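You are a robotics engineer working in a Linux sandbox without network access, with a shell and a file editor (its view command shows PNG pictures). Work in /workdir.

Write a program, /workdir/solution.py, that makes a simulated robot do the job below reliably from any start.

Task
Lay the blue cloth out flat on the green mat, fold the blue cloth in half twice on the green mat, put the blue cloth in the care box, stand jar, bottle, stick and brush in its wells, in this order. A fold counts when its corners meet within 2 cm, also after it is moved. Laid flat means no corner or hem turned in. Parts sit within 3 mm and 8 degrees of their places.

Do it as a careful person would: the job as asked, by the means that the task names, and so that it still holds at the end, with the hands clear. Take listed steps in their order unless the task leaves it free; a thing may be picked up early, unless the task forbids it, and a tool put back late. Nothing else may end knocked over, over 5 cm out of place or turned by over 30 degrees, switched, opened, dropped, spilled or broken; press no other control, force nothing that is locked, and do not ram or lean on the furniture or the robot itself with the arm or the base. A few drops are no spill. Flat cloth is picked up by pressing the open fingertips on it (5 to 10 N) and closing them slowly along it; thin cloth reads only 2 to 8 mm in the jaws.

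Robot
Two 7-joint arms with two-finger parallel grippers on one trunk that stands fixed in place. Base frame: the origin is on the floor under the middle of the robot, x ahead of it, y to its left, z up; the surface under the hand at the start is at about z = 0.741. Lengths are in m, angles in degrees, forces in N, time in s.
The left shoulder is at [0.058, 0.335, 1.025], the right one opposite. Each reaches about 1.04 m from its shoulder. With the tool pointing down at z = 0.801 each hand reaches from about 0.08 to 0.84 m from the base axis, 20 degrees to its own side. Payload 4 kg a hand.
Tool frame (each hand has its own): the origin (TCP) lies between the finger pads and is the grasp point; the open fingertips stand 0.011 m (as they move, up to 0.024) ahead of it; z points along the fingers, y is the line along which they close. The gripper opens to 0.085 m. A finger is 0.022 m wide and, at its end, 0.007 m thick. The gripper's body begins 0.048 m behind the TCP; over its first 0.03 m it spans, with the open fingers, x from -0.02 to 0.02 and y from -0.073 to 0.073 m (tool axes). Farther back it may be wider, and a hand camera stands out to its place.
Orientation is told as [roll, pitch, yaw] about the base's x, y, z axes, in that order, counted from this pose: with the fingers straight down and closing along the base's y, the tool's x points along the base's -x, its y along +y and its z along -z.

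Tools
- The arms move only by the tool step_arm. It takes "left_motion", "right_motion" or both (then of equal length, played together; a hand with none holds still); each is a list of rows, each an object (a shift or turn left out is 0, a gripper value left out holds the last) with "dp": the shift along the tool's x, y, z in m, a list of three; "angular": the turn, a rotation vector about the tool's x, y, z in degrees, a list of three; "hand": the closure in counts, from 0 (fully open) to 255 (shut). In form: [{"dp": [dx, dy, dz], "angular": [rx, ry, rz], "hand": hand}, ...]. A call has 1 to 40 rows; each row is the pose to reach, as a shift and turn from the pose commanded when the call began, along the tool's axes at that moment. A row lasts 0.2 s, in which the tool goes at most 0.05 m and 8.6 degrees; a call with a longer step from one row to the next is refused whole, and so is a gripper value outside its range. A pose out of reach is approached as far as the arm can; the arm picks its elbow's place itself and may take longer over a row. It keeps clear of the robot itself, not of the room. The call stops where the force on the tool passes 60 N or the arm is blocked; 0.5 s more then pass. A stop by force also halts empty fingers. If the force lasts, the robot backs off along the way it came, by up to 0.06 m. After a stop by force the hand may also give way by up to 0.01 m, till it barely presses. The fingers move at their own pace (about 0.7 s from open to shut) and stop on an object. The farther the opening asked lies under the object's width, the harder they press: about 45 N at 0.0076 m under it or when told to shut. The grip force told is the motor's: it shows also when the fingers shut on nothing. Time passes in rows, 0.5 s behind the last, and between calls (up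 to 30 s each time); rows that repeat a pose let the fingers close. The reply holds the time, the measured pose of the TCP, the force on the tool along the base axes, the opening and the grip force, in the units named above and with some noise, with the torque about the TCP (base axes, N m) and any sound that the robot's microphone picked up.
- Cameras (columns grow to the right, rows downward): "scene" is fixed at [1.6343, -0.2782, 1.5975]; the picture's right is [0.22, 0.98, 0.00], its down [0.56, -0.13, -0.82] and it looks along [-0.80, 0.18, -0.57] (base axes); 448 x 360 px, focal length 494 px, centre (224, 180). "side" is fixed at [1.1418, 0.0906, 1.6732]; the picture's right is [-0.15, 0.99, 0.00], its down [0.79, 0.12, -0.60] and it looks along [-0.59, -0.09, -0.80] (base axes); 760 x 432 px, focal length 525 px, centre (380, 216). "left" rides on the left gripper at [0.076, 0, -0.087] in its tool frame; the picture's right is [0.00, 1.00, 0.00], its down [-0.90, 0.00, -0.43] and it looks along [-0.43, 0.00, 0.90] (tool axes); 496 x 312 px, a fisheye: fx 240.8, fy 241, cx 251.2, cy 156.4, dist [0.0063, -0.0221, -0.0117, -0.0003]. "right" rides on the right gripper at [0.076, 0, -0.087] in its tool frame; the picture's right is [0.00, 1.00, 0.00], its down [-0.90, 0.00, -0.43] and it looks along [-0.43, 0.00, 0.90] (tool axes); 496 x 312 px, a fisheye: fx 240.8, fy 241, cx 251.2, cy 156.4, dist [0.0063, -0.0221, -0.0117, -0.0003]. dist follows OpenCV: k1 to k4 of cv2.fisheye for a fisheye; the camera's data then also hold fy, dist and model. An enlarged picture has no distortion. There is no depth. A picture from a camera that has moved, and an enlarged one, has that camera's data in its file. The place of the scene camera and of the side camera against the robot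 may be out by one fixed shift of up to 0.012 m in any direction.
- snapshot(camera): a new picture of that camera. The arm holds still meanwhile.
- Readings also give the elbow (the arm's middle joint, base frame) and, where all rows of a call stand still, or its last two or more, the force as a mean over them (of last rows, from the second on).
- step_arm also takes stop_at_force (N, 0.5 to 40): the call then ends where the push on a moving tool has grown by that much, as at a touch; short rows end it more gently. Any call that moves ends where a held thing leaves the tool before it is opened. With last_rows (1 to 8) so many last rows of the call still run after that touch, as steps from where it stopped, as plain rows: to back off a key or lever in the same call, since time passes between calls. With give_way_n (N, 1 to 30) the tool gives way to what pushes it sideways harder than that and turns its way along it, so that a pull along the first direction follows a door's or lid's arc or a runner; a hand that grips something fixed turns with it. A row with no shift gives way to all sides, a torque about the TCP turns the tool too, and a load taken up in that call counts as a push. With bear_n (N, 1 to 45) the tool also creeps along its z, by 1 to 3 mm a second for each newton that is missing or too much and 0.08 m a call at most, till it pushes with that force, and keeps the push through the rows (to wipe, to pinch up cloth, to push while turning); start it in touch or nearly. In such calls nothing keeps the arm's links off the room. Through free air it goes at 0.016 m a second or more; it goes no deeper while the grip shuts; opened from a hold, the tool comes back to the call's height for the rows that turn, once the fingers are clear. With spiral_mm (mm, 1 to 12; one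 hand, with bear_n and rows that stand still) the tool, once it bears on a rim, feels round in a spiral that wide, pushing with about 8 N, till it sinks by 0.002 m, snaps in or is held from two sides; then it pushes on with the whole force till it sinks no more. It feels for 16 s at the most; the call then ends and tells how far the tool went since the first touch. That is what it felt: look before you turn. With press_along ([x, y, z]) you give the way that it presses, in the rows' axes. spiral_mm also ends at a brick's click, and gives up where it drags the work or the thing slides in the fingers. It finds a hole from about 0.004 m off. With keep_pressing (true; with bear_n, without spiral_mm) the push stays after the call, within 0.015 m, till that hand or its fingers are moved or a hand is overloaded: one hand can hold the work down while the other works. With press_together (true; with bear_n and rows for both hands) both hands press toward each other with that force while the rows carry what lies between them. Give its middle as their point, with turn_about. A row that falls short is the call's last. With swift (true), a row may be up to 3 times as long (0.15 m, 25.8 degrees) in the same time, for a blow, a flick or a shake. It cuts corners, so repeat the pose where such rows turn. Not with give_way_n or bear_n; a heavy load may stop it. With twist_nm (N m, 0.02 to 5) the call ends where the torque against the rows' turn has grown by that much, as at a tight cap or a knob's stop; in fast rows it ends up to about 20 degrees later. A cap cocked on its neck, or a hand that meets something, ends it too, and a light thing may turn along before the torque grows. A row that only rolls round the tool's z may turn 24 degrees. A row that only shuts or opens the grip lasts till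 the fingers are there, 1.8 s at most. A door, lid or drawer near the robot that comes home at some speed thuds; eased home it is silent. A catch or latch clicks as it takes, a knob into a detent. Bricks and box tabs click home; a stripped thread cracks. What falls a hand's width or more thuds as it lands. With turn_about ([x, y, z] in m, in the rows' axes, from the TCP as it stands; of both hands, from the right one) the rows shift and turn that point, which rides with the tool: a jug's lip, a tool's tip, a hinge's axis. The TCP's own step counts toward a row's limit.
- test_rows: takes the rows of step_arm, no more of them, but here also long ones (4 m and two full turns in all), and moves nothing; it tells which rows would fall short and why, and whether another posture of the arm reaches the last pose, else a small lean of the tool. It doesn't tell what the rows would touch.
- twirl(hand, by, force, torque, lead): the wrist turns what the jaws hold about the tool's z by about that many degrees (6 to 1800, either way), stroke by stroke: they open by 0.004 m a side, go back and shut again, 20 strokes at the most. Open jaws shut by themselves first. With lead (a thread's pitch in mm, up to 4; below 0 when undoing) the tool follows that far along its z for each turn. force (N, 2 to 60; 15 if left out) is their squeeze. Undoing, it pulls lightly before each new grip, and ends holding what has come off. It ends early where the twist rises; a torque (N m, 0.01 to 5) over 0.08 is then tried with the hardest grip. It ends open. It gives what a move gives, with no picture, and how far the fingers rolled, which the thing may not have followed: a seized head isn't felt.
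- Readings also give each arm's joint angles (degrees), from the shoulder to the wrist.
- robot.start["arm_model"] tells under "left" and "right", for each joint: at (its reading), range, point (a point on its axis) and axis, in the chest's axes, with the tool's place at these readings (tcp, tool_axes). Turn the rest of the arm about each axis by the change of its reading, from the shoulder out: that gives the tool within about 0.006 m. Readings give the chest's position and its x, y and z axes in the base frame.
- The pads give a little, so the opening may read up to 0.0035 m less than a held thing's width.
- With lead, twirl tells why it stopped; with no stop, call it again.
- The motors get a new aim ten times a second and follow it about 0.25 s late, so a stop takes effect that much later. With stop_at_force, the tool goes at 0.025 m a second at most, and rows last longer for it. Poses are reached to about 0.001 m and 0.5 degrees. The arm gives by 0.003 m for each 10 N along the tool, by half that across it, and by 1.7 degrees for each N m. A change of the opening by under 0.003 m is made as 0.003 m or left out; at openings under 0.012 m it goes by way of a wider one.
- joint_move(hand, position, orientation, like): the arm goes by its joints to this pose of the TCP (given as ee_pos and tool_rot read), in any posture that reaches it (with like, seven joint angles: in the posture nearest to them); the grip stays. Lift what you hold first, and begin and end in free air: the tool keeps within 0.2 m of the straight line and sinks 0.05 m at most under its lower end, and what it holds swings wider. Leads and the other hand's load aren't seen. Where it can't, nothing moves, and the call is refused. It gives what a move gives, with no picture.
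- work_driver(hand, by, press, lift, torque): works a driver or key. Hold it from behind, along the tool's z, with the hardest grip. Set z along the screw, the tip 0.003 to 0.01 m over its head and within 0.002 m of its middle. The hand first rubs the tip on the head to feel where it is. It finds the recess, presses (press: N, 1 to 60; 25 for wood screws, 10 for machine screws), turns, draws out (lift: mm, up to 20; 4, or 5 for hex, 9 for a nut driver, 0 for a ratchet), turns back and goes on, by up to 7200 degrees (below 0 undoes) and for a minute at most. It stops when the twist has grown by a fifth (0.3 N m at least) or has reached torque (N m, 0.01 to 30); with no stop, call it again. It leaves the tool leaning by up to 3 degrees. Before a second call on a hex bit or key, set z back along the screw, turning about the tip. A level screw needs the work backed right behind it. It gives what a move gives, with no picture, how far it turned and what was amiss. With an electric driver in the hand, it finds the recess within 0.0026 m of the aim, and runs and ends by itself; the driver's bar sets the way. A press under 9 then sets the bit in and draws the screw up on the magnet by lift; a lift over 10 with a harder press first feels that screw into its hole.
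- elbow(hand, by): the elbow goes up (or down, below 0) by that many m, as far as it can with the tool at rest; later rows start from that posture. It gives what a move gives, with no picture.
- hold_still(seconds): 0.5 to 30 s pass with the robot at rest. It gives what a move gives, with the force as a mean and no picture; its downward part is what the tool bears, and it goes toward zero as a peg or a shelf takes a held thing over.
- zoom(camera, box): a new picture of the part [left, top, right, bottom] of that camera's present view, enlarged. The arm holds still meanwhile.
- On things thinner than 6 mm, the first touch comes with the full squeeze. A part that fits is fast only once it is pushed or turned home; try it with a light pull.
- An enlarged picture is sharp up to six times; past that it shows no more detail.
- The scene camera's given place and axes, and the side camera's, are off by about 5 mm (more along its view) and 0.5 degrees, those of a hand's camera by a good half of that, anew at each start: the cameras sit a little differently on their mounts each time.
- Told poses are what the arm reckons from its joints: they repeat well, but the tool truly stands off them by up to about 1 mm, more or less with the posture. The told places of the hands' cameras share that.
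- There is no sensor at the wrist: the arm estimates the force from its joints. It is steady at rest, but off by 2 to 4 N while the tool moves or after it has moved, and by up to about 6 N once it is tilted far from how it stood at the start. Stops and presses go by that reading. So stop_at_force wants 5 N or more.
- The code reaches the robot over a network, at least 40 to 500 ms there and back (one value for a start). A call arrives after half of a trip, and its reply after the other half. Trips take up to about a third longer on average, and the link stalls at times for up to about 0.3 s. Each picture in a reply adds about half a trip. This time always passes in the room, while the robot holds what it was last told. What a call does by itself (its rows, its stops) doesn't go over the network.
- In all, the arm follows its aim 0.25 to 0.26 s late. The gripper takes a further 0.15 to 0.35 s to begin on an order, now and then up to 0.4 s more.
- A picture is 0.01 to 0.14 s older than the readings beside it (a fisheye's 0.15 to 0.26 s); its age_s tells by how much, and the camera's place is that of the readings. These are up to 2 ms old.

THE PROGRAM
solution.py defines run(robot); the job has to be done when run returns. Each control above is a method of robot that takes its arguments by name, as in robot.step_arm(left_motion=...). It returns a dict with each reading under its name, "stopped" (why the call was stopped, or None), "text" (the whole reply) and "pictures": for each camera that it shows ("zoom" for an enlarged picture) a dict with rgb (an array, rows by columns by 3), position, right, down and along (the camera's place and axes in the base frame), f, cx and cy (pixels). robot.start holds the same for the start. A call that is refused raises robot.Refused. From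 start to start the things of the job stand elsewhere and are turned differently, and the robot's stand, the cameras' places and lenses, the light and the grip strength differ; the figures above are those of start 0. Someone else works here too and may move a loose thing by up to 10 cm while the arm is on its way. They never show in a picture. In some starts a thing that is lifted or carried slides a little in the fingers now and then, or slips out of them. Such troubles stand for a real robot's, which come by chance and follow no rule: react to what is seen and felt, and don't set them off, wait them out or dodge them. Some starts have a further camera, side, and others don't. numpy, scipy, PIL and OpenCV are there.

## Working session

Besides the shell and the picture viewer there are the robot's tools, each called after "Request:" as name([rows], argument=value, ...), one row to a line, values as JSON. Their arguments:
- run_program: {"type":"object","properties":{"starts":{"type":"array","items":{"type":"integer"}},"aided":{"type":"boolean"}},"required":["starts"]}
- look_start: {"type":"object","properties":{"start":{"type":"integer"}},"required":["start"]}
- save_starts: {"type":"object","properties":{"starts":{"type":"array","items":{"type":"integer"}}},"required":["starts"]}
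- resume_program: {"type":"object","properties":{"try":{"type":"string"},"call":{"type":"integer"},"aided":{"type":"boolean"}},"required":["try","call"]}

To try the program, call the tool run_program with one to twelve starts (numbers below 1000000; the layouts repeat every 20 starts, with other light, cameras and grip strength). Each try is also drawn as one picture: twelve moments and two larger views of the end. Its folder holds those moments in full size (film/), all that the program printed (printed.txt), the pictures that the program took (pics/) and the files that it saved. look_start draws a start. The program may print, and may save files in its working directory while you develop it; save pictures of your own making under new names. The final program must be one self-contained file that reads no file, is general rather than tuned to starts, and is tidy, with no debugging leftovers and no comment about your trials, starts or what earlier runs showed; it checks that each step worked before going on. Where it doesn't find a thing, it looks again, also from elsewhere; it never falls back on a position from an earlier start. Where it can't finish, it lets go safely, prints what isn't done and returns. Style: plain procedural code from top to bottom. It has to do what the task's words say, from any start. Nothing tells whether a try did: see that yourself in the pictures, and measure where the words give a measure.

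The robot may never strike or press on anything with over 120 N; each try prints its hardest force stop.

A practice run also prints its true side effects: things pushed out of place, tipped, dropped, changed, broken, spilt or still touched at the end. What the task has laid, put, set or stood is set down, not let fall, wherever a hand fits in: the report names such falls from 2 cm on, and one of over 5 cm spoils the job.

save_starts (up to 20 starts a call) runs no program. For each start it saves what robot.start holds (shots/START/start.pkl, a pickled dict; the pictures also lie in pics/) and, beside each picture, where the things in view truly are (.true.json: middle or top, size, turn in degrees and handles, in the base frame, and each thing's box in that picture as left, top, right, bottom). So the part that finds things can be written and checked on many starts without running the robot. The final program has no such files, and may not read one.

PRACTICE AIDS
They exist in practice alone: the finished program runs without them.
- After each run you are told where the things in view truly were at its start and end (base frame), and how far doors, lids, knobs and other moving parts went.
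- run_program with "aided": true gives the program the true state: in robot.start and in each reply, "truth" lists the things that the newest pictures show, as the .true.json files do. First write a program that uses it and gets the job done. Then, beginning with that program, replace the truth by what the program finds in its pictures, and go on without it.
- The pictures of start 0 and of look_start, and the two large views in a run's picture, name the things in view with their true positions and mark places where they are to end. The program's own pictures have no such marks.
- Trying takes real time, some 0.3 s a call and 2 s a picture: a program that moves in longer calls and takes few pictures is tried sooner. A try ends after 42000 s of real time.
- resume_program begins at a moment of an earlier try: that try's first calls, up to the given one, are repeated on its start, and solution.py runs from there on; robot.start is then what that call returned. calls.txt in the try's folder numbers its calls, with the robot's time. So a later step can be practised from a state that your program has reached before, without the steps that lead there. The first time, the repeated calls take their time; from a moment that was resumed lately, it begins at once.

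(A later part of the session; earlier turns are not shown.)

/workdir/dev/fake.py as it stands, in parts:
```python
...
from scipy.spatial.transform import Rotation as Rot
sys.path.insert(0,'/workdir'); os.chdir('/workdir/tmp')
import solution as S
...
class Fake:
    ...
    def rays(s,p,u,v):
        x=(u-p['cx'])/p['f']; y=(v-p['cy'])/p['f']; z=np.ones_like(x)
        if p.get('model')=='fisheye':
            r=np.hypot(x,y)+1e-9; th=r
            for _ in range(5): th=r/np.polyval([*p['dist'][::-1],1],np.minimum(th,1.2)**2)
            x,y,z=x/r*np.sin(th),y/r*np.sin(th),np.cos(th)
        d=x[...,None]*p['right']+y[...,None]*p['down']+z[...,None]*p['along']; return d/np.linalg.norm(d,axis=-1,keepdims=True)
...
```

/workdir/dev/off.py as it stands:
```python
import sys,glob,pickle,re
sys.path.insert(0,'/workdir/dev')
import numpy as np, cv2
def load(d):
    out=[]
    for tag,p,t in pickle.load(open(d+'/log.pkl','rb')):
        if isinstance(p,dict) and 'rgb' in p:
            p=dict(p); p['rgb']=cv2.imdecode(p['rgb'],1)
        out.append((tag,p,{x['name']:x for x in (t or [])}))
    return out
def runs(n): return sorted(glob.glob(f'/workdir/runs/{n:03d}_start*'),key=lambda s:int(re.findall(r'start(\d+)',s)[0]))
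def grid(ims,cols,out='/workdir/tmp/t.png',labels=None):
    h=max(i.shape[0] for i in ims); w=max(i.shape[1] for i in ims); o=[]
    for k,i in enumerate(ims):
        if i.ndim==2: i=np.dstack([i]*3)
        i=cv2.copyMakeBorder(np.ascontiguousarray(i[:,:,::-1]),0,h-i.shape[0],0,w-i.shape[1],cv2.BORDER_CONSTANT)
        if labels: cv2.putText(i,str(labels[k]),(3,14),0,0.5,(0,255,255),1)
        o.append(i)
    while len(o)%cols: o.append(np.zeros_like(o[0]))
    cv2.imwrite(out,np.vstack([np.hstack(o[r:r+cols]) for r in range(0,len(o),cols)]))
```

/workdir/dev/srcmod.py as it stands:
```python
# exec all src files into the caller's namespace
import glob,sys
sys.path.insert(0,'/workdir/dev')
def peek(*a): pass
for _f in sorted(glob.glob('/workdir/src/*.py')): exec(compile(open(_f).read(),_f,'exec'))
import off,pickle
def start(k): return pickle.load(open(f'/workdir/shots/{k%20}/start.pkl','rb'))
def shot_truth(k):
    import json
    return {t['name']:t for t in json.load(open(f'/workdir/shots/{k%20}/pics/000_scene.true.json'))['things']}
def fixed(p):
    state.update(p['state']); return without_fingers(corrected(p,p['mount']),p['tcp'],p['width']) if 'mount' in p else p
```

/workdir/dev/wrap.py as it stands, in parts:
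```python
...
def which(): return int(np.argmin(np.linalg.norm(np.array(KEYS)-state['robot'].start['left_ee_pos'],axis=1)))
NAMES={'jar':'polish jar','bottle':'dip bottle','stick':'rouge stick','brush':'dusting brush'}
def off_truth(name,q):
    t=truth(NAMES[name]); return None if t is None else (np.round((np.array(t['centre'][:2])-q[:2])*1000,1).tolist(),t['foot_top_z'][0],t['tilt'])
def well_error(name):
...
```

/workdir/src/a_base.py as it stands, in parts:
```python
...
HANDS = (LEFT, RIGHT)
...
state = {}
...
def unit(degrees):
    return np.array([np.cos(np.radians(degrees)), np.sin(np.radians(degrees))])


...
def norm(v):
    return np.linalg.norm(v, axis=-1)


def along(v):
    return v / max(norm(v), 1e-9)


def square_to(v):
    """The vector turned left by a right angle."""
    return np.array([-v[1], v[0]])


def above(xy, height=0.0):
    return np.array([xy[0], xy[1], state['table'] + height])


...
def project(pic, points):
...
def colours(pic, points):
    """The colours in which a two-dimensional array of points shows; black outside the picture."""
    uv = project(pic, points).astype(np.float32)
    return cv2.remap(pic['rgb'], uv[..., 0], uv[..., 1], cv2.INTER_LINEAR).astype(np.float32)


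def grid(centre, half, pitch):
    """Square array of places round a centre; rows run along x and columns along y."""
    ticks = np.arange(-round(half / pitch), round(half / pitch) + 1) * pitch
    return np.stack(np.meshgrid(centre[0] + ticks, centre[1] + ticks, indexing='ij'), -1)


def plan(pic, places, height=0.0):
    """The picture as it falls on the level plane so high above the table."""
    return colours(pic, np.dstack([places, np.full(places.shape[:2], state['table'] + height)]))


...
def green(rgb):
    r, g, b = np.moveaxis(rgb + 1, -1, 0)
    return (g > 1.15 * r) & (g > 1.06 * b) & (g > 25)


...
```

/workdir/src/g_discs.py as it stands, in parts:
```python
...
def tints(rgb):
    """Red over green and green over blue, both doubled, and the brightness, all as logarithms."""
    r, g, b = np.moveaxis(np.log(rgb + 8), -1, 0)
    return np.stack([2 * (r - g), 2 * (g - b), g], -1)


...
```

```bash
cd /workdir; for s in 9 8 5; do echo == $s; cut -c1-300 runs/021_start$s/notes.txt; done
```

```text
== 9
0.0 start [0.43, -0.17, 1.05, 180.0] swivel -17 [0.179, -0.3591, 1.4271] [-10.2, 17.6, -45.6, 86.9, 12.6, 80.8, 144.0]
8.2 survey [0.56, -0.32, 1.04, -89.8] swivel 46 [0.2789, -0.1829, 1.3532] [36.0, 37.9, 70.4, 69.8, -35.3, 94.4, -63.2]
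8.2 surveyL [0.56, 0.02, 1.04, 89.8] swivel -63 [0.265, 0.0669, 1.2809] [53.8, 51.6, 76.2, 44.4, -53.2, 108.2, -98.0]
11.5 relay0 [0.48, -0.05, 0.82, 0.1] swivel 28 [0.219, -0.082, 1.3251] [58.6, 43.9, 42.3, 91.3, -33.1, 58.6, -6.3]
14.1 still [0.48, -0.05, 0.82, 0.0] swivel 28 [0.2189, -0.0831, 1.326] [58.6, 43.8, 42.3, 91.4, -33.2, 58.5, -6.2]
16.0 relay90 [0.48, -0.05, 0.82, 90.2] swivel -13 [0.31, -0.2329, 1.3492] [22.4, 39.8, -18.3, 90.8, 15.2, 51.5, 44.1]
18.6 still [0.48, -0.05, 0.82, 90.1] swivel -13 [0.31, -0.2329, 1.3492] [22.5, 39.8, -18.2, 90.8, 15.1, 51.4, 44.0]
19.9 oint angles: [30.2, 38.4, -5.6, 91.1, 4.8, 50.3, 52.5] | right_elbow: [0.288, -0.2038, 1.355] | right hand out of reach, approached as far as the arm can: row 1 | chest position: [0.0002, 0.0001, 1.025] | chest axes: [[1.0, 0.0, 0.0], [0.0, 1.0, 0.0], [0.0, 0.0, 1.0]]
19.9 elbow [0.48, -0.05, 0.82, 90.1] swivel -5 [0.288, -0.2038, 1.355] [30.2, 38.4, -5.6, 91.1, 4.8, 50.3, 52.5]
22.8 well [0.53, -0.48, 0.82, 90.1] swivel -4 [0.2991, -0.429, 1.357] [-21.4, 38.0, -5.6, 92.2, 4.3, 50.0, 104.2]
24.5 well [0.47, -0.48, 0.82, 89.6] swivel -4 [0.2621, -0.426, 1.381] [-24.0, 32.2, -5.9, 103.7, 4.9, 44.4, 105.1]
27.1 relay0 [0.48, -0.05, 0.82, 0.3] swivel 52 [0.1861, -0.0062, 1.2631] [70.4, 54.8, 69.1, 92.5, -53.8, 71.7, 9.8]
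29.4  angles: [48.2, 39.2, 23.6, 91.7, -18.6, 52.9, -17.7] | right_elbow: [0.243, -0.1341, 1.3491] | right hand out of reach, approached as far as the arm can: row 1 | chest position: [0.0002, 0.0001, 1.025] | chest axes: [[1.0, 0.0, 0.0], [0.0, 1.0, 0.0], [0.0, 0.0, 1.0]]
29.4 elbow [0.48, -0.05, 0.82, 0.3] swivel 14 [0.243, -0.1341, 1.3491] [48.2, 39.2, 23.6, 91.7, -18.6, 52.9, -17.7]
31.4 relay90 [0.48, -0.05, 0.82, 89.9] swivel -25 [0.342, -0.2709, 1.3309] [13.2, 43.7, -34.5, 89.8, 28.3, 55.5, 33.3]
== 8
0.0 start [0.48, -0.26, 1.01, 179.9] swivel -45 [0.255, -0.477, 1.3678] [-34.6, 36.2, -77.7, 86.5, 35.4, 85.6, 136.6]
8.3 survey [0.46, -0.32, 1.04, -89.9] swivel 18 [0.159, -0.2562, 1.427] [40.2, 16.4, 52.1, 89.4, -12.9, 80.4, -76.9]
8.3 surveyL [0.46, 0.02, 1.04, 90.1] swivel -54 [0.155, 0.0591, 1.3319] [72.9, 42.2, 77.6, 68.0, -41.4, 98.2, -96.8]
11.7 relay0 [0.48, -0.05, 0.82, 0.3] swivel 12 [0.251, -0.1431, 1.349] [45.6, 39.2, 19.7, 91.5, -15.9, 52.3, -19.8]
12.7 ngles: [45.5, 39.0, 19.7, 91.7, -16.1, 52.1, -19.8] | right_elbow: [0.251, -0.1441, 1.3498] | right hand out of reach, approached as far as the arm can: row 1 | chest position: [0.0001, -0.0001, 1.0248] | chest axes: [[1.0, 0.0, 0.0], [0.0, 1.0, 0.0], [0.0, 0.0, 1.0]]
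12.7 elbow [0.48, -0.05, 0.82, 0.2] swivel 12 [0.251, -0.1441, 1.3498] [45.5, 39.0, 19.7, 91.7, -16.1, 52.1, -19.8]
14.8 relay-90 [0.48, -0.05, 0.82, -90.4] swivel 33 [0.209, -0.0639, 1.314] [62.1, 45.9, 49.0, 92.2, -38.5, 60.1, -92.3]
17.8 well [0.44, -0.48, 0.82, -89.5] swivel 26 [0.3009, -0.2911, 1.368] [10.8, 34.8, 47.9, 112.0, -34.5, 48.6, -33.7]
19.5 well [0.37, -0.48, 0.82, -90.1] swivel 23 [0.2671, -0.301, 1.39] [10.1, 29.0, 49.1, 122.7, -33.1, 42.1, -29.2]
22.5 relay0 [0.48, -0.05, 0.82, -0.2] swivel 14 [0.2459, -0.1329, 1.347] [48.0, 39.7, 23.8, 91.4, -19.3, 53.1, -17.5]
25.4 relay-90 [0.48, -0.05, 0.82, -89.9] swivel 33 [0.2101, -0.0649, 1.3149] [61.9, 45.8, 48.4, 92.0, -37.8, 59.9, -92.5]
27.4 relay0 [0.48, -0.05, 0.82, -0.0] swivel -8 [0.3002, -0.217, 1.3511] [26.4, 39.3, -11.2, 90.6, 8.9, 51.0, -40.7]
30.4 well0 [0.37, -0.48, 0.82, 0.1] swivel -5 [0.197, -0.4282, 1.41] [-33.8, 23.7, -10.6, 121.1, 7.2, 35.8, 18.4]
33.3 relay0 [0.48, -0.05, 0.82, 0.1] swivel -8 [0.2981, -0.2141, 1.352] [27.1, 39.0, -10.1, 90.6, 8.1, 51.0, -40.0]
36.3 well0 [0.37, -0.48, 0.82, 0.1] swivel -5 [0.197, -0.4289, 1.41] [-34.0, 23.9, -11.1, 121.3, 7.7, 35.5, 17.7]
== 5
0.0 start [0.51, -0.2, 1.02, 180.0] swivel -28 [0.2581, -0.384, 1.392] [-13.2, 29.8, -49.9, 78.0, 22.6, 82.4, 144.1]
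10.0 survey [0.44, -0.26, 1.04, -89.8] swivel 40 [0.1519, -0.153, 1.3949] [65.8, 27.5, 86.0, 91.8, -27.1, 86.7, -68.4]
10.0 surveyL [0.44, 0.08, 1.04, 89.9] swivel -38 [0.1311, 0.1199, 1.382] [73.7, 31.0, 69.4, 78.8, -28.7, 89.2, -96.9]
14.6 relay90 [0.48, -0.05, 0.82, 90.1] swivel -2 [0.2841, -0.1921, 1.3529] [32.7, 38.7, -1.2, 91.0, 0.8, 50.1, 55.9]
15.6 int angles: [32.7, 38.6, -1.2, 91.1, 0.7, 50.0, 55.8] | right_elbow: [0.2838, -0.1927, 1.3537] | right hand out of reach, approached as far as the arm can: row 1 | chest position: [0.0, -0.0001, 1.0248] | chest axes: [[1.0, 0.0, 0.0], [0.0, 1.0, 0.0], [0.0, 0.0, 1.0]]
15.6 elbow [0.48, -0.05, 0.82, 89.9] swivel -2 [0.2838, -0.1927, 1.3537] [32.7, 38.6, -1.2, 91.1, 0.7, 50.0, 55.8]
17.9 relay0 [0.48, -0.05, 0.82, -0.4] swivel 23 [0.2301, -0.0982, 1.3319] [55.1, 42.6, 35.9, 91.3, -28.4, 56.0, -10.5]
20.2 well [0.43, -0.43, 0.82, 0.1] swivel 18 [0.2731, -0.2988, 1.3859] [10.1, 30.3, 35.8, 115.5, -26.4, 42.1, 42.0]
21.5 well [0.37, -0.43, 0.82, 0.1] swivel 15 [0.2349, -0.306, 1.407] [9.9, 24.3, 36.4, 126.0, -24.2, 36.5, 44.1]
23.6 well-70 [0.37, -0.43, 0.82, -69.9] swivel 27 [0.262, -0.2519, 1.3859] [23.4, 30.3, 56.8, 126.3, -38.4, 42.8, -10.2]
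25.6 well-140 [0.37, -0.43, 0.82, -139.8] swivel 43 [0.299, -0.189, 1.3411] [32.5, 40.4, 74.9, 126.5, -50.6, 53.8, -66.2]
29.7 relay90 [0.48, -0.05, 0.82, 90.2] swivel 8 [0.261, -0.1579, 1.3522] [41.7, 38.7, 13.3, 91.5, -10.9, 50.9, 65.8]
32.0 relay0 [0.48, -0.05, 0.82, -0.3] swivel 29 [0.219, -0.0802, 1.324] [59.0, 44.1, 42.9, 92.2, -34.2, 57.6, -5.6]
34.9 well0 [0.37, -0.43, 0.82, 0.0] swivel 19 [0.245, -0.2859, 1.3999] [15.5, 26.2, 44.3, 125.9, -29.5, 38.4, 49.5]
37.2 int angles: [-12.0, 21.9, 7.5, 125.0, -4.8, 33.4, 22.9] | right_elbow: [0.213, -0.3681, 1.415] | right hand out of reach, approached as far as the arm can: row 1 | chest position: [0.0, -0.0001, 1.0248] | chest axes: [[1.0, 0.0, 0.0], [0.0, 1.0, 0.0], [0.0, 0.0, 1.0]]
37.2 elbow [0.37, -0.43, 0.82, -0.0] swivel 2 [0.213, -0.3681, 1.415] [-12.0, 21.9, 7.5, 125.0, -4.8, 33.4, 22.9]
38.3 int angles: [-11.9, 21.9, 7.6, 125.0, -4.9, 33.4, 23.0] | right_elbow: [0.213, -0.3681, 1.415] | right hand out of reach, approached as far as the arm can: row 1 | chest position: [0.0, -0.0001, 1.0248] | chest axes: [[1.0, 0.0, 0.0], [0.0, 1.0, 0.0], [0.0, 0.0, 1.0]]
38.3 elbow [0.37, -0.43, 0.82, 0.0] swivel 2 [0.213, -0.3681, 1.415] [-11.9, 21.9, 7.6, 125.0, -4.9, 33.4, 23.0]
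```

```bash
cd /workdir
cat > tmp/data.py <<'E'
import sys; sys.path.insert(0,'/workdir/dev')
from srcmod import *
N=dict(jar='polish jar',bottle='dip bottle',stick='rouge stick',brush='dusting brush')
def pics(runs=(5,20)):
    for n in runs:
        for d in off.runs(n):
            k=int(d.split('start')[-1]); T0=shot_truth(k)
            for i,(tag,p,T) in enumerate(off.load(d)):
                if not(isinstance(p,dict) and 'rgb' in p): continue
                if n==5:
                    if not tag.startswith(('items','wells')): continue
                    state.update(table=0.741,mat=np.array(T0['green mat']['top'][:2]))
                elif p['cam'] not in HANDS or 'survey_mat' in tag: continue
                else: p=fixed(p)
                yield f'{n}/{k}/{i}',tag,p,T
E
python3 - <<'E'
import sys; sys.path.insert(0,'/workdir/tmp')
from data import *
ims=[];lab=[]
want={'20/2/17':'bottle','20/19/11':'stick','20/2/11':'brush','20/12/11':'jar','20/1/11':'brush','20/2/19':'bottle'}
for key,tag,p,T in pics((20,)):
    if key in want:
        t=T[N[want[key]]]; c=np.array([*t['centre'][:2],t['foot_top_z'][0]]); u=along((p['position']-c)[:2]); s=np.r_[square_to(u),0]; u=np.r_[u,0]
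        R=dict(jar=.0215,bottle=.015,stick=.0125,brush=.01)[want[key]]
        Z,Y=np.meshgrid(np.arange(0.095,-0.01,-0.00025),np.arange(-0.035,0.035,0.00025),indexing='ij')
        P=c+Z[...,None]*[0,0,1]+Y[...,None]*s+np.sqrt(np.maximum(R*R-Y*Y,0))[...,None]*u
        im=colours(p,P).astype(np.uint8).copy()
        for z in range(0,90,10): r=int((0.095-z/1000)/0.00025); cv2.line(im,(0,r),(40,r),(255,255,0),1); cv2.putText(im,str(z),(42,r+4),0,0.4,(255,255,0))
        ims.append(im); lab.append(key)
    if key=='20/2/19':
        t=T['dusting brush']; im=plan(p,grid(t['centre'],0.05,0.00025),0.011).astype(np.uint8).copy()
        for k in range(0,400,40): cv2.line(im,(0,k),(400,k),(90,90,90),1); cv2.line(im,(k,0),(k,400),(90,90,90),1)
        ims.append(im); lab.append('lying')
off.grid(ims,4,labels=lab)
import collections; print(collections.Counter(tag for k,tag,p,T in pics()))
E
```

```text
Counter({'stand_in_well/reach_over': 109, 'reach_over/look_round': 43, 'guarded/survey_box': 36, 'stand_in_well/put_in_well': 31, 'wells0': 12, 'wells1': 12, 'items0': 12, 'wells2': 12, 'items1': 12, 'wells3': 12, 'items2': 12, 'survey_box/look_round': 12, 'stand_in_well/in_well': 10, 'guarded/stow_cloth': 4})
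```

View /workdir/tmp/t.png

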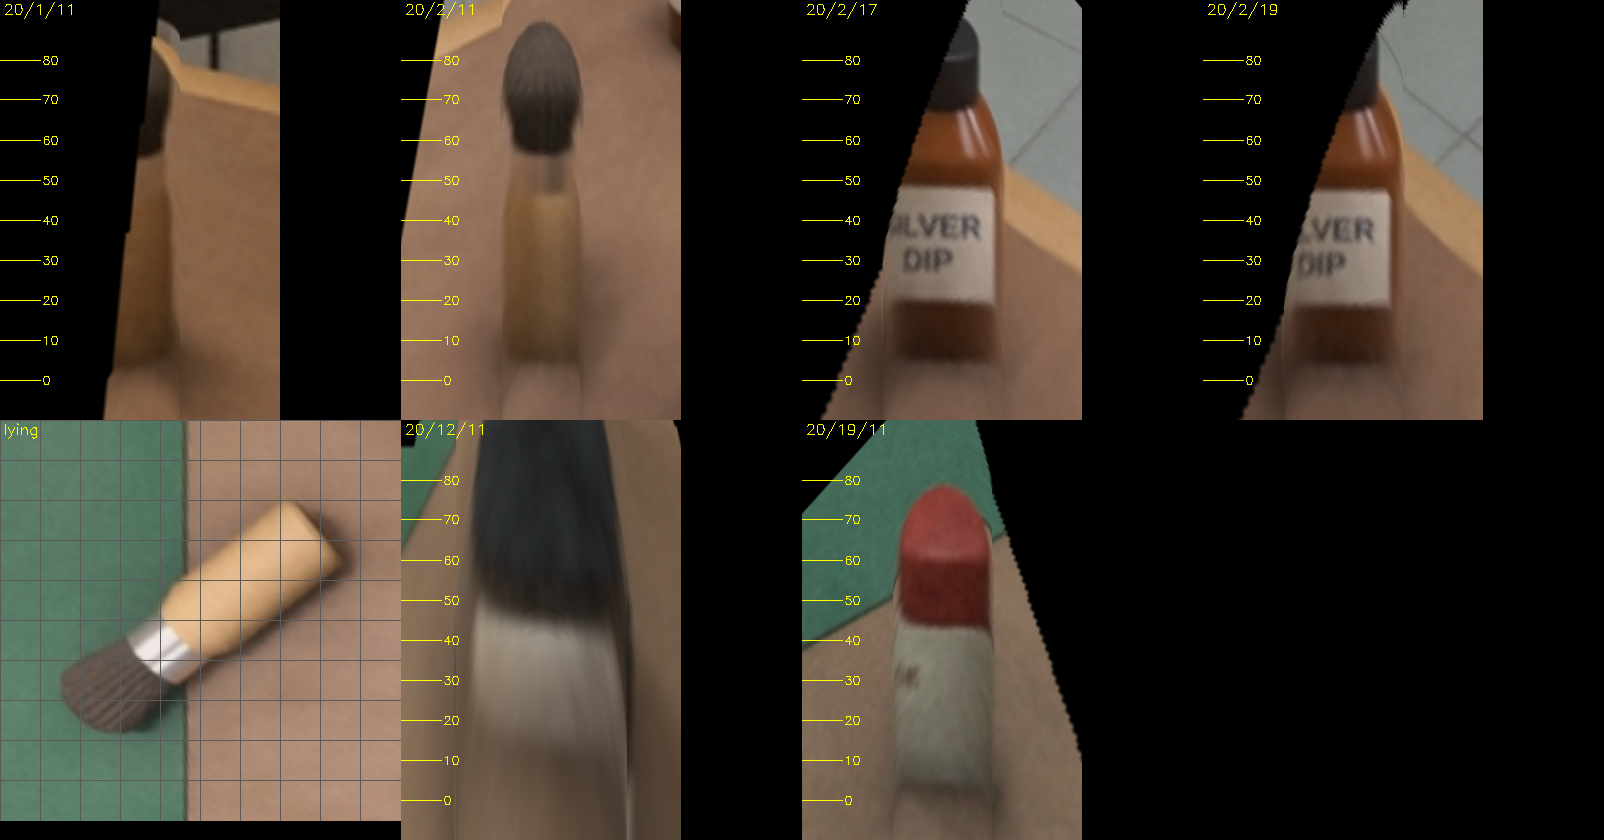

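```bash
cd /workdir && cat > tmp/cs.py <<'E'
import sys; sys.path.insert(0,'/workdir/tmp')
from data import *
import collections
B={'jar':[('cream',.008,.026,.0215),('lidside',.036,.042,.0215),('lidtop',.045,0,.012)],
 'bottle':[('amberlow',.004,.011,.015),('label',.02,.04,.015),('ambertop',.048,.054,.013),('capside',.062,.07,.009),('captop',.074,0,.004)],
 'stick':[('cream',.008,.033,.0125),('redside',.044,.054,.012),('redtop',.058,0,.006)],
 'brush':[('tan',.008,.036,.01),('brside',.056,.066,.009),('brtop',.074,0,.004)]}
S=collections.defaultdict(list)
for key,tag,p,T in pics():
    if 'put_in' in tag: continue
    ok=p['rgb'].sum(-1)>0; tt=tints(p['rgb'][ok][::7].astype(float)); ref=np.percentile(tt[:,2],75)
    g=green(p['rgb'].astype(float)); gm=np.median(tints(p['rgb'][g].astype(float)),0) if g.sum()>2000 else np.full(3,np.nan)
    S['mat'].append([*gm,gm[2]-ref])
    for name,bands in B.items():
        t=T.get(N[name])
        if not t or t['tilt']>5 or t['foot_top_z'][0]>0.745: continue
        c=np.array([*t['centre'][:2],0.7405]); d=p['position']-c
        if norm(d)>0.5: continue
        u=np.r_[along(d[:2]),0]; el=np.degrees(np.arctan2(d[2],norm(d[:2])))
        for b,z0,z1,r in bands:
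            if z1 and el>68: continue
            P=c+np.linspace(z0,z1,7)[:,None]*[0,0,1]+r*u if z1 else c+[0,0,z0]+np.c_[unit(np.arange(7)*51.).T*r,np.zeros(7)]
            col=colours(p,P[None])[0]
            if (col.sum(-1)>0).all(): m=np.median(tints(col),0); S[name+' '+b].append([*m,m[2]-ref,*(m-gm)])
np.set_printoptions(precision=2,suppress=True,linewidth=200)
for k,v in S.items():
    v=np.array(v); print(f'{k:16s}{len(v):4d}',*[np.nanpercentile(v[:,j],[8,50,92]) for j in range(v.shape[1])])
E
python3 tmp/cs.py
```

```text
mat              298 [-0.75 -0.68 -0.59] [0.35 0.42 0.5 ] [4.67 4.8  4.93] [-0.5  -0.23 -0.04]
jar lidtop        65 [-0.07 -0.03  0.08] [-0.13 -0.04  0.06] [3.93 4.42 4.9 ] [-1.01 -0.57 -0.08] [0.63 0.65 0.66] [-0.49 -0.47 -0.45] [-0.97 -0.33  0.1 ]
bottle captop     62 [-0.02  0.03  0.1 ] [0.   0.07 0.16] [3.61 4.48 4.85] [-1.3  -0.52 -0.14] [0.69 0.71 0.74] [-0.4  -0.38 -0.29] [-1.22 -0.35  0.05]
brush brtop       58 [0.19 0.25 0.36] [0.2  0.28 0.41] [4.18 4.39 4.54] [-0.84 -0.55 -0.48] [0.89 0.91 0.95] [-0.16 -0.14 -0.1 ] [-0.54 -0.37 -0.3 ]
stick redtop      54 [1.14 1.32 1.53] [0.11 0.22 0.37] [4.04 4.45 4.63] [-0.84 -0.53 -0.35] [1.84 1.97 2.23] [-0.25 -0.21 -0.1 ] [-0.8  -0.36 -0.19]
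jar cream         19 [0.12 0.24 0.41] [0.13 0.36 0.43] [4.29 4.71 4.86] [-0.56 -0.21 -0.15] [0.84 0.89 1.02] [-0.22 -0.1  -0.05] [-0.43 -0.13  0.01]
jar lidside       17 [0.   0.05 0.41] [-0.04  0.12  0.27] [3.47 3.71 4.42] [-1.45 -1.22 -0.58] [0.66 0.71 1.02] [-0.47 -0.34 -0.21] [-1.24 -1.15 -0.4 ]
brush tan         18 [0.51 0.61 0.74] [0.78 0.91 1.  ] [4.19 4.34 4.56] [-0.73 -0.62 -0.35] [1.2  1.28 1.37] [0.37 0.44 0.48] [-0.58 -0.44 -0.17]
brush brside      16 [0.31 0.38 0.48] [0.36 0.46 0.57] [3.56 3.64 3.84] [-1.38 -1.28 -1.18] [0.98 1.05 1.14] [-0.04  0.    0.1 ] [-1.26 -1.16 -0.94]
stick cream       13 [-0.    0.15  0.3 ] [0.23 0.35 0.46] [4.55 4.71 5.13] [-0.39 -0.15  0.07] [0.78 0.87 0.92] [-0.1  -0.02  0.01] [-0.29 -0.09  0.12]
stick redside     11 [1.47 1.63 1.77] [0.33 0.42 0.61] [3.58 3.71 3.98] [-1.36 -1.18 -0.97] [2.17 2.33 2.52] [0.   0.07 0.21] [-1.23 -1.06 -0.83]
bottle amberlow   10 [0.52 0.61 1.01] [0.48 0.62 0.89] [3.54 3.82 4.27] [-1.42 -1.12 -0.68] [1.2  1.32 1.63] [0.07 0.17 0.54] [-1.37 -1.04 -0.54]
bottle label      10 [0.19 0.78 0.97] [0.15 0.73 0.99] [3.77 4.18 4.83] [-1.18 -0.83 -0.16] [0.81 1.47 1.68] [-0.21  0.32  0.56] [-1.12 -0.7  -0.08]
bottle ambertop    9 [1.   1.15 1.19] [1.1  1.23 1.35] [3.93 4.09 4.19] [-1.02 -0.96 -0.81] [1.71 1.79 1.83] [0.73 0.82 0.94] [-0.91 -0.84 -0.67]
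bottle capside     8 [0.32 0.43 0.52] [0.18 0.33 0.52] [3.44 3.57 3.89] [-1.52 -1.45 -1.09] [0.97 1.09 1.24] [-0.17 -0.1   0.11] [-1.44 -1.29 -0.96]
```

```bash
cd /workdir && python3 - <<'E'
import sys; sys.path.insert(0,'/workdir/tmp')
from data import *
np.set_printoptions(precision=2,suppress=True,linewidth=200)
for d in off.runs(20)[:8]:
    for cam in HANDS:
        v=[]
        for tag,p,T in off.load(d):
            if p['cam']!=cam: continue
            g=green(p['rgb'].astype(float))
            if g.sum()>3000: v.append(np.median(p['rgb'][g],0))
        v=np.array(v); print(d[-2:],cam,len(v),v[:3].mean(0),v[:3,1],np.percentile(v[:,1],[0,50,100]),np.std(tints(v)[:,:2],0))
# jar label colour, lying samples
for key,tag,p,T in pics((20,)):
    if key=='20/2/19':
        t=T['dusting brush']; im=plan(p,grid(t['centre'],0.05,0.00025),0.011)
        for r,c in ((130,270),(170,230),(160,290),(190,240),(270,100),(250,110),(290,120),(330,300)): print(tints(im[r-4:r+4,c-4:c+4].mean((0,1))))
    if key=='20/12/32':
        P=np.array(T['polish jar']['centre']); uv=project(p,P); r=int(p['f']*0.05/norm(P-p['position'])); im=cv2.resize(p['rgb'][int(uv[1])-r:int(uv[1])+r,int(uv[0])-r:int(uv[0])+r],(220,220)).astype(float); print('navy',[tints(im[y,x]) for y,x in((100,152),(105,153),(112,152))])
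E
```

```text
t0 left 3 [ 81.67 120.33  96.67] [111. 127. 123.] [111. 123. 127.] [0.01 0.  ]
t0 right 8 [64.67 94.   74.67] [92. 94. 96.] [ 92.  106.5 111. ] [0.01 0.01]
t1 left 16 [ 86.67 117.33  86.67] [122. 111. 119.] [ 90.  102.5 122. ] [0.02 0.01]
t1 right 21 [ 90.   130.    99.33] [134. 132. 124.] [107. 122. 135.] [0.01 0.01]
t2 left 17 [108.67 150.67 126.  ] [146. 158. 148.] [113. 129. 158.] [0.02 0.01]
t2 right 10 [ 93.   136.   113.33] [138. 140. 130.] [118. 129. 140.] [0.01 0.01]
t5 left 18 [ 88.   124.33  96.33] [124. 117. 132.] [ 98.  104.5 132. ] [0.02 0.01]
t5 right 25 [ 86.33 124.    97.33] [129. 118. 125.] [110. 125. 140.] [0.01 0.01]
t6 left 10 [ 85.67 124.67  99.  ] [127. 131. 116.] [103.  112.5 131. ] [0.01 0.01]
t6 right 31 [ 83.67 121.67  97.33] [128. 124. 113.] [ 97. 118. 134.] [0.01 0.01]
t8 left 3 [ 91.   136.67 113.  ] [128. 149. 133.] [128. 133. 149.] [0.02 0.  ]
t8 right 8 [ 79.   111.67  90.  ] [111. 115. 109.] [ 98.  110.5 116. ] [0.01 0.01]
10 left 3 [ 86.   122.67  96.67] [127. 118. 123.] [118. 123. 127.] [0.01 0.  ]
10 right 8 [ 75.   117.    95.67] [111. 123. 117.] [111.  121.5 135. ] [0.02 0.01]
12 left 8 [109.33 159.33 129.  ] [157. 161. 160.] [129. 144. 161.] [0.02 0.01]
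12 right 28 [ 97.33 141.   113.33] [144. 145. 134.] [112. 124. 145.] [0.01 0.01]
[0.38 0.5  5.27]
[0.38 0.51 5.27]
[0.49 0.64 5.02]
[0.45 0.59 5.16]
[0.29 0.18 4.48]
[0.28 0.18 4.51]
[0.29 0.21 4.47]
[0.42 0.3  5.01]
navy [array([0.13, 0.38, 4.9 ]), array([0.12, 0.38, 4.9 ]), array([0.13, 0.34, 4.91])]
```

```bash
cd /workdir && cp -r src tmp/src_v020 && cat > src/g_discs.py <<'E'

# ---------------------------------------------------------------- seeing the things and their wells

# Each thing from its foot up: the height at which a band ends, its radius and the colours that it may show.
THINGS = {'jar': ((0.033, 0.0215, 'cream navy'), (0.045, 0.0215, 'black')),
          'bottle': ((0.044, 0.015, 'amber cream'), (0.057, 0.0135, 'amber'), (0.074, 0.009, 'black')),
          'stick': ((0.04, 0.0125, 'cream'), (0.058, 0.012, 'red')),
          'brush': ((0.043, 0.01, 'tan'), (0.052, 0.0085, ''), (0.073, 0.009, 'bristle'))}
# The tints of each colour, from shaded to lit.
SHADES = {'black': ((0.2, 0.15, 3.3), (0.0, 0.0, 4.9)), 'navy': ((-0.3, -0.6, 3.4), (-0.3, -0.6, 4.2)),
          'cream': ((0.22, 0.36, 4.4), (0.1, 0.33, 5.45)), 'amber': ((1.0, 0.8, 3.4), (1.15, 1.35, 4.4)),
          'red': ((1.65, 0.42, 3.6), (1.2, 0.2, 4.6)), 'tan': ((0.65, 0.95, 4.1), (0.38, 0.62, 5.2)),
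          'bristle': ((0.38, 0.45, 3.5), (0.24, 0.27, 4.45))}
WELLS = {'jar': 0.022, 'bottle': 0.016, 'stick': 0.0135, 'brush': 0.011}       # radii
WELL_TOP, BOX_FLOOR, BOX_WALL = 0.027, 0.006, 0.03                             # heights above the table
CELL = 0.00125                                                                 # of the plan views for these


def width_of(name):
    return 2 * THINGS[name][0][1]


def height_of(name):
    return THINGS[name][-1][0]


def tints(rgb):
    """Red over green and green over blue, both doubled, and the brightness, all as logarithms."""
    r, g, b = np.moveaxis(np.log(rgb + 8), -1, 0)
    return np.stack([2 * (r - g), 2 * (g - b), g], -1)


def likeness(image, names):
    """How near each cell of an image of tints comes to one of these colours, from 0 to 1."""
    best = np.zeros(image.shape[:2], np.float32)
    for name in names.split():
        shaded, lit = np.array(SHADES[name], np.float32)
        share = np.clip((image[..., 2:] - shaded[2]) / (lit[2] - shaded[2]), 0, 1)
        slack = 0.11 + 0.1 * norm(shaded[:2] + lit[:2]) / 2
        best = np.maximum(best, np.exp(-0.5 * (norm(image - shaded - share * (lit - shaded)) / slack) ** 3))
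    return best


def fall_on(eye, rays, z):
    return eye[:2] + rays[..., :2] * ((z - eye[2]) / rays[..., 2:])


def sketch(eye, name, middle, axis, origin, size):
    """The bands of a thing, numbered from 1, as they fall on the table when seen from the eye."""
    across = along(np.cross(axis, [0.01, 0, 1]))
    circle = unit(np.arange(0, 360, 22.5)).T @ [across, np.cross(axis, across)]
    ends = np.r_[0, [band[0] for band in THINGS[name]]] - height_of(name) / 2
    labels = np.zeros((size, size), np.uint8)
    for k in sorted(range(len(ends) - 1), key=lambda k: -norm(middle + axis * ends[k] - eye)):
        points = np.vstack([middle + axis * end + THINGS[name][k][1] * circle for end in ends[k:k + 2]])
        cells = (fall_on(eye, points - eye, state['table']) - origin) / CELL
        cv2.fillConvexPoly(labels, cv2.convexHull(np.round(cells[:, ::-1]).astype(np.int32)), k + 1)
    return labels


def agreement(maps, labels):
    """For each small shift of a sketch, how much better each band's colour fits inside it than round it."""
    total, weights = 0, 0
    for k, fit in maps.items():
        inner = (labels == k).astype(np.float32)
        outer = cv2.dilate(inner, np.ones((7, 7))) * (labels == 0)
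        if inner.sum() > 20:
            pattern = inner / inner.sum() - outer / max(outer.sum(), 1)
            total = total + np.sqrt(inner.sum()) * cv2.matchTemplate(fit, pattern, cv2.TM_CCORR)
            weights += np.sqrt(inner.sum())
    return total / weights


def find_thing(pic, name, centre, half):
    """The best fit of this thing to the picture: its merit, its middle, and its direction if it lies, else None."""
    eye, reach, play = pic['position'], 72, 8
    places = grid(centre, half + (reach + play) * CELL, CELL)
    view = plan(pic, places)
    image = cv2.GaussianBlur(tints(view), (0, 0), 0.7)
    maps = {k: likeness(image, band[2]) * (view.min(-1) > 0) for k, band in enumerate(THINGS[name], 1) if band[2]}
    size = THINGS[name][-1][1] / CELL
    blobs = cv2.GaussianBlur(maps[len(THINGS[name])], (0, 0), 0.6 * size)
    blobs -= cv2.GaussianBlur(blobs, (0, 0), 1.5 * size)
    peaks = np.argwhere((blobs > 0.1) & (blobs == ndimage.maximum_filter(blobs, 15)))
    peaks = [peak for peak in peaks if np.abs(places[tuple(peak)] - centre).max() < half - CELL]
    best = (0, None, None)
    for row, column in sorted(peaks, key=lambda peak: -blobs[tuple(peak)])[:6]:
        window = np.s_[row - reach - play:row + reach + play + 1, column - reach - play:column + reach + play + 1]
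        parts, ray = {k: fit[window] for k, fit in maps.items()}, above(places[row, column]) - eye
        for turn in (None, *range(0, 360, 10)):
            axis = np.array([0, 0, 1.0] if turn is None else [*unit(turn), 0])
            head = axis * (height_of(name) / 2 - 0.006)
            z = ground(places[row, column]) + (height_of(name) if turn is None else width_of(name)) / 2
            middle = above(fall_on(eye, ray, state['table'] + z + head[2]) - head[:2], z)
            labels = sketch(eye, name, middle, axis, places[row - reach, column - reach], 2 * reach + 1)
            merit = agreement(parts, labels)
            shift = np.array(np.unravel_index(merit.argmax(), merit.shape)) - play
            if merit.max() > best[0] and on_table(middle):
                best = (merit.max(), middle[:2] + shift * CELL * (eye[2] - middle[2]) / (eye[2] - state['table']), turn)
    return best


def ring(image, radius, count=12):
    """For each cell of a plan view, the values at so many points on a circle round it."""
    return np.array([cv2.warpAffine(image, np.array([[1, 0, -dy], [0, 1, -dx]]), image.shape[1::-1])
                     for dx, dy in unit(np.arange(count) * 360 / count).T * radius / CELL])


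def find_well(pic, name, centre, half):
    """Where the picture shows this thing's empty well; None if nowhere."""
    places = grid(centre, half, CELL)
    image = cv2.GaussianBlur(tints(plan(pic, places, WELL_TOP)), (0, 0), 0.5)
    inner, outer = ring(image, WELLS[name] - 0.0015), ring(image, WELLS[name] + 0.0015)
    score = np.sort(np.minimum(outer - inner, 0.5)[..., 2], 0)[1:9].mean(0)
    for band in (inner, outer):
        score -= np.maximum(norm(band.mean(0)[..., :2] - [0.12, 0.29]) - 0.25, 0)
    peek('score', score.max())
    return places[np.unravel_index(score.argmax(), score.shape)] if score.max() >= 0.25 else None


def rim_rays(pic, centre, radius, height):
    """Rays to the points at which the picture shows the edge of the disc that lies about there."""
    outward = unit(np.arange(0, 360, 7.5)).T
    radii = radius + np.linspace(-0.003, 0.003, 41)
    strips = plan(pic, centre + outward[:, None] * radii[:, None], height)
    slope = norm(ndimage.gaussian_filter(strips, (0.7, 3, 0), order=(0, 1, 0), mode=('wrap', 'nearest', 'nearest')))
    weight = np.maximum(slope - 0.6 * slope.max(1, keepdims=True), 1e-9)
    edge = centre + outward * (weight @ radii / weight.sum(1))[:, None]
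    return np.array([above(point, height) for point in edge]) - pic['position']


def centred(pic, centre, radius, height):
    """The exact middle of the disc that lies about there."""
    for _ in range(2):
        points = fall_on(pic['position'], rim_rays(pic, centre, radius, height), state['table'] + height)
        centre = least_squares(lambda x: norm(points - x[:2]) - x[2], [*centre, radius], loss='cauchy',
                               f_scale=0.0003, x_scale=0.001).x[:2]
    return centre


def ground(place):
    return 0.0


def on_table(place):
    ahead, aside = place[:2] - state['mat']
    return -0.215 < ahead < 0.4 and abs(aside) < 0.53
E
cat > tmp/dt2.py <<'E'
import sys,time,collections; sys.path.insert(0,'/workdir/tmp')
from data import *
import srcmod
R=[]; gains={}
def gain(key,p):
    n,k,i=key.split('/'); cam=p.get('cam')
    if (n,k,cam) not in gains:
        d=f'/workdir/runs/{int(n):03d}_start{k}'; px=[]
        for tag,q,T in off.load(d)[:8]:
            if isinstance(q,dict) and 'rgb' in q and q.get('cam')==cam: px.append(q['rgb'][green(q['rgb'].astype(float))])
        px=np.vstack(px); gains[n,k,cam]=np.array([86,124,99])/np.median(px,0)
    return gains[n,k,cam]
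t0=time.time(); n=0
sel=sys.argv[1] if len(sys.argv)>1 else '.'
import re
for key,tag,p,T in pics(eval(sys.argv[2]) if len(sys.argv)>2 else (5,20)):
    if 'put_in' in tag or not re.search(sel,key+tag): continue
    if key.startswith('20') and int(key.split('/')[2])>26 and int(key.split('/')[2])%3: continue
    if 'balance' not in p.get('state',{}): p=dict(p,rgb=p['rgb']*gain(key,p).astype(np.float32))
    c=fall_on(p['position'],np.array(p['along']),0.741); h=0.25 if p['position'][2]>1.05 else 0.16
    for name in THINGS:
        t=T.get(N[name]); m,P,turn=find_thing(p,name,c,h); n+=1
        vis=False
        if t:
            C=np.array(t['centre']); col=colours(p,np.array([[C+[0,0,z] for z in(-0.015,0,t['size'][2]/2 if t['tilt']<10 else 0)]]))[0]
            vis=(col.sum(-1)>0).all() and np.abs(fall_on(p['position'],C+[0,0,.03]-p['position'],0.741)-c).max()<h-0.01
        err=norm(P-t['centre'][:2]) if t and P is not None else 9
        R.append((name,key,tag.split('/')[-1],vis,round(float(m),2),round(err*1000,1),turn,t and t['tilt'],t and t['foot_top_z'][0]))
print('s per call',(time.time()-t0)/n); pickle.dump(R,open('/workdir/tmp/R.pkl','wb'))
for name in THINGS:
    r=[x for x in R if x[0]==name]; hit=[x for x in r if x[5]<12 and (x[6] is None)==(x[7]<45)]
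    print(name,'hits',len(hit),'score',np.percentile([x[4] for x in hit if x[3]],[0,5,25,50,90]),'err',np.percentile([x[5] for x in hit if x[3]],[50,90,100]))
    print('  low',[(x[1],x[4]) for x in sorted(hit,key=lambda x:x[4]) if x[3]][:6])
    print('  missed',[(x[1],x[4],x[5],x[6],x[8]) for x in r if x[3] and x not in hit][:12])
    print('  false',[(x[1],x[4],x[6]) for x in sorted(r,key=lambda x:-x[4]) if x not in hit and x[5]>30][:8])
E
python3 tmp/dt2.py
```

```text
Still running in the background as job /tmp/bash_jobs.1000/2f0c401b6b08 (pid 6192).
```

```bash
cd /workdir; J=/tmp/bash_jobs.1000/2f0c401b6b08; cat $J/rc $J/stdout $J/stderr 2>&1 | tail -30; ps aux | grep dt2 | head -3
```

```text
0
s per call 0.5667873818140764
jar hits 43 score [0.16  0.332 0.43  0.5   0.644] err [2.4  4.96 6.6 ]
  low [('20/6/14', 0.16), ('5/14/8', 0.3), ('5/7/8', 0.33), ('5/4/8', 0.35), ('5/7/6', 0.35), ('5/7/10', 0.36)]
  missed [('5/3/6', 0.19, np.float64(131.3), 190, 0.74), ('5/3/10', 0.18, np.float64(94.2), 330, 0.74), ('5/6/10', 0.0, 9000, None, 0.74), ('20/2/11', 0.15, np.float64(33.9), 90, 0.74), ('20/2/12', 0.15, np.float64(142.0), None, 0.741), ('20/2/14', 0.23, np.float64(36.8), 90, 0.75), ('20/6/10', 0.14, np.float64(251.9), 270, 0.74), ('20/6/11', 0.16, np.float64(81.1), None, 0.74), ('20/6/12', 0.15, np.float64(135.5), None, 0.741), ('20/6/15', 0.0, 9000, None, 0.741), ('20/6/17', 0.23, np.float64(39.2), 70, 0.75), ('20/6/30', 0.23, np.float64(8.1), 270, 0.75)]
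  false [('20/19/23', 0.43, 90), ('20/13/24', 0.41, 80), ('20/19/14', 0.38, 80), ('20/13/16', 0.37, 10), ('20/1/14', 0.34, 70), ('5/14/5', 0.32, None), ('20/1/30', 0.28, 300), ('20/1/24', 0.27, 60)]
bottle hits 70 score [0.29 0.33 0.38 0.42 0.48] err [ 4.4   7.11 10.1 ]
  low [('20/13/16', 0.29), ('5/3/10', 0.31), ('5/13/6', 0.32), ('5/3/8', 0.33), ('20/19/14', 0.33), ('20/5/12', 0.34)]
  missed [('20/1/14', 0.33, np.float64(61.8), 70, 0.75), ('20/1/24', 0.33, np.float64(37.0), 80, 0.75), ('20/1/30', 0.28, np.float64(36.5), 80, 0.75), ('20/1/36', 0.29, np.float64(35.9), 280, 0.75)]
  false [('20/1/14', 0.33, 70), ('20/1/24', 0.33, 80), ('20/14/25', 0.31, 100), ('20/12/24', 0.3, 90), ('20/14/33', 0.3, 100), ('20/1/36', 0.29, 280), ('20/6/42', 0.29, 100), ('20/14/23', 0.29, 110)]
stick hits 63 score [0.35  0.449 0.595 0.655 0.72 ] err [2.55 5.22 6.1 ]
  low [('5/4/10', 0.35), ('5/4/6', 0.39), ('5/13/8', 0.43), ('20/2/11', 0.45), ('20/2/10', 0.47), ('5/13/10', 0.48)]
  missed [('20/1/24', 0.35, np.float64(23.2), None, 0.745), ('20/1/26', 0.41, np.float64(42.6), 80, 0.745), ('20/1/30', 0.36, np.float64(24.6), None, 0.745), ('20/1/36', 0.37, np.float64(23.3), None, 0.745)]
  false [('20/1/26', 0.41, 80), ('5/0/3', 0.0, None), ('5/0/5', 0.0, None), ('5/0/7', 0.0, None), ('5/0/9', 0.0, None), ('5/1/3', 0.0, None), ('5/1/5', 0.0, None), ('5/1/7', 0.0, None)]
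brush hits 73 score [0.2    0.429  0.5825 0.645  0.74  ] err [3.1  5.63 9.  ]
  low [('5/4/10', 0.2), ('20/12/11', 0.38), ('20/2/21', 0.4), ('20/2/22', 0.42), ('20/12/10', 0.44), ('5/4/6', 0.45)]
  missed []
  false [('5/0/7', 0.55, None), ('5/17/7', 0.55, None), ('5/9/7', 0.54, None), ('5/14/7', 0.52, None), ('20/13/7', 0.49, None), ('5/6/7', 0.47, None), ('20/8/11', 0.45, None), ('20/14/7', 0.45, None)]
agent     6224  0.0  0.0   4320  2612 ?        S    13:03   0:00 grep dt2
```

```bash
cd /workdir && cat > tmp/dv.py <<'E'
import sys; sys.path.insert(0,'/workdir/tmp')
from data import *
src=open('/workdir/tmp/dt2.py').read(); gains={}; exec(src[src.index('def gain'):src.index('t0=')])
want=[a.split(':') for a in sys.argv[1:]]; ims={}; np.set_printoptions(precision=2,suppress=True)
for key,tag,p,T in pics(sorted({int(w[0].split('/')[0]) for w in want})):
    for w in want:
        if w[0]!=key: continue
        name=w[1]; q=p if 'balance' in p.get('state',{}) else dict(p,rgb=p['rgb']*gain(key,p).astype(np.float32))
        c=fall_on(q['position'],np.array(q['along']),0.741); h=0.25 if q['position'][2]>1.05 else 0.16
        m,P,turn=find_thing(q,name,c,h); C=P if len(w)>2 else np.array(T[N[name]]['centre'][:2]); z=height_of(name)/2 if turn is None else width_of(name)/2
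        C=fall_on(q['position'],above(C,z)-q['position'],state['table']); G=grid(C,0.075,CELL); v=plan(q,G); im=cv2.GaussianBlur(tints(v),(0,0),0.7)
        M=np.dstack([likeness(im,THINGS[name][-1][2]),likeness(im,THINGS[name][0][2]),likeness(im,THINGS[name][1][2])*(len(THINGS[name])>2)])*255
        v=np.clip(v,0,255).astype(np.uint8); v=cv2.resize(v,None,fx=2,fy=2); M=cv2.resize(M.astype(np.uint8),None,fx=2,fy=2)
        if P is not None:
            L=cv2.resize(sketch(q['position'],name,above(P,z),np.array([0,0,1.] if turn is None else [*unit(turn),0]),G[0,0],len(G)),None,fx=2,fy=2,interpolation=0); M[cv2.morphologyEx(L,cv2.MORPH_GRADIENT,np.ones((2,2)))>0]=255
        ims[':'.join(w)]=(np.vstack([v,M]),f'{key} {name} {m:.2f}')
off.grid([ims[a][0] for a in sys.argv[1:]],7,labels=[ims[a][1] for a in sys.argv[1:]])
E
python3 tmp/dv.py 20/6/11:jar 20/2/12:jar 20/6/15:jar 5/3/6:jar 20/12/11:jar 20/19/23:jar:f 20/5/12:bottle 20/2/17:bottle 20/19/14:bottle 20/1/24:stick 5/4/10:brush 5/0/7:brush:f 20/13/7:brush:f 20/14/25:bottle:f
```

```text
(no output)
```

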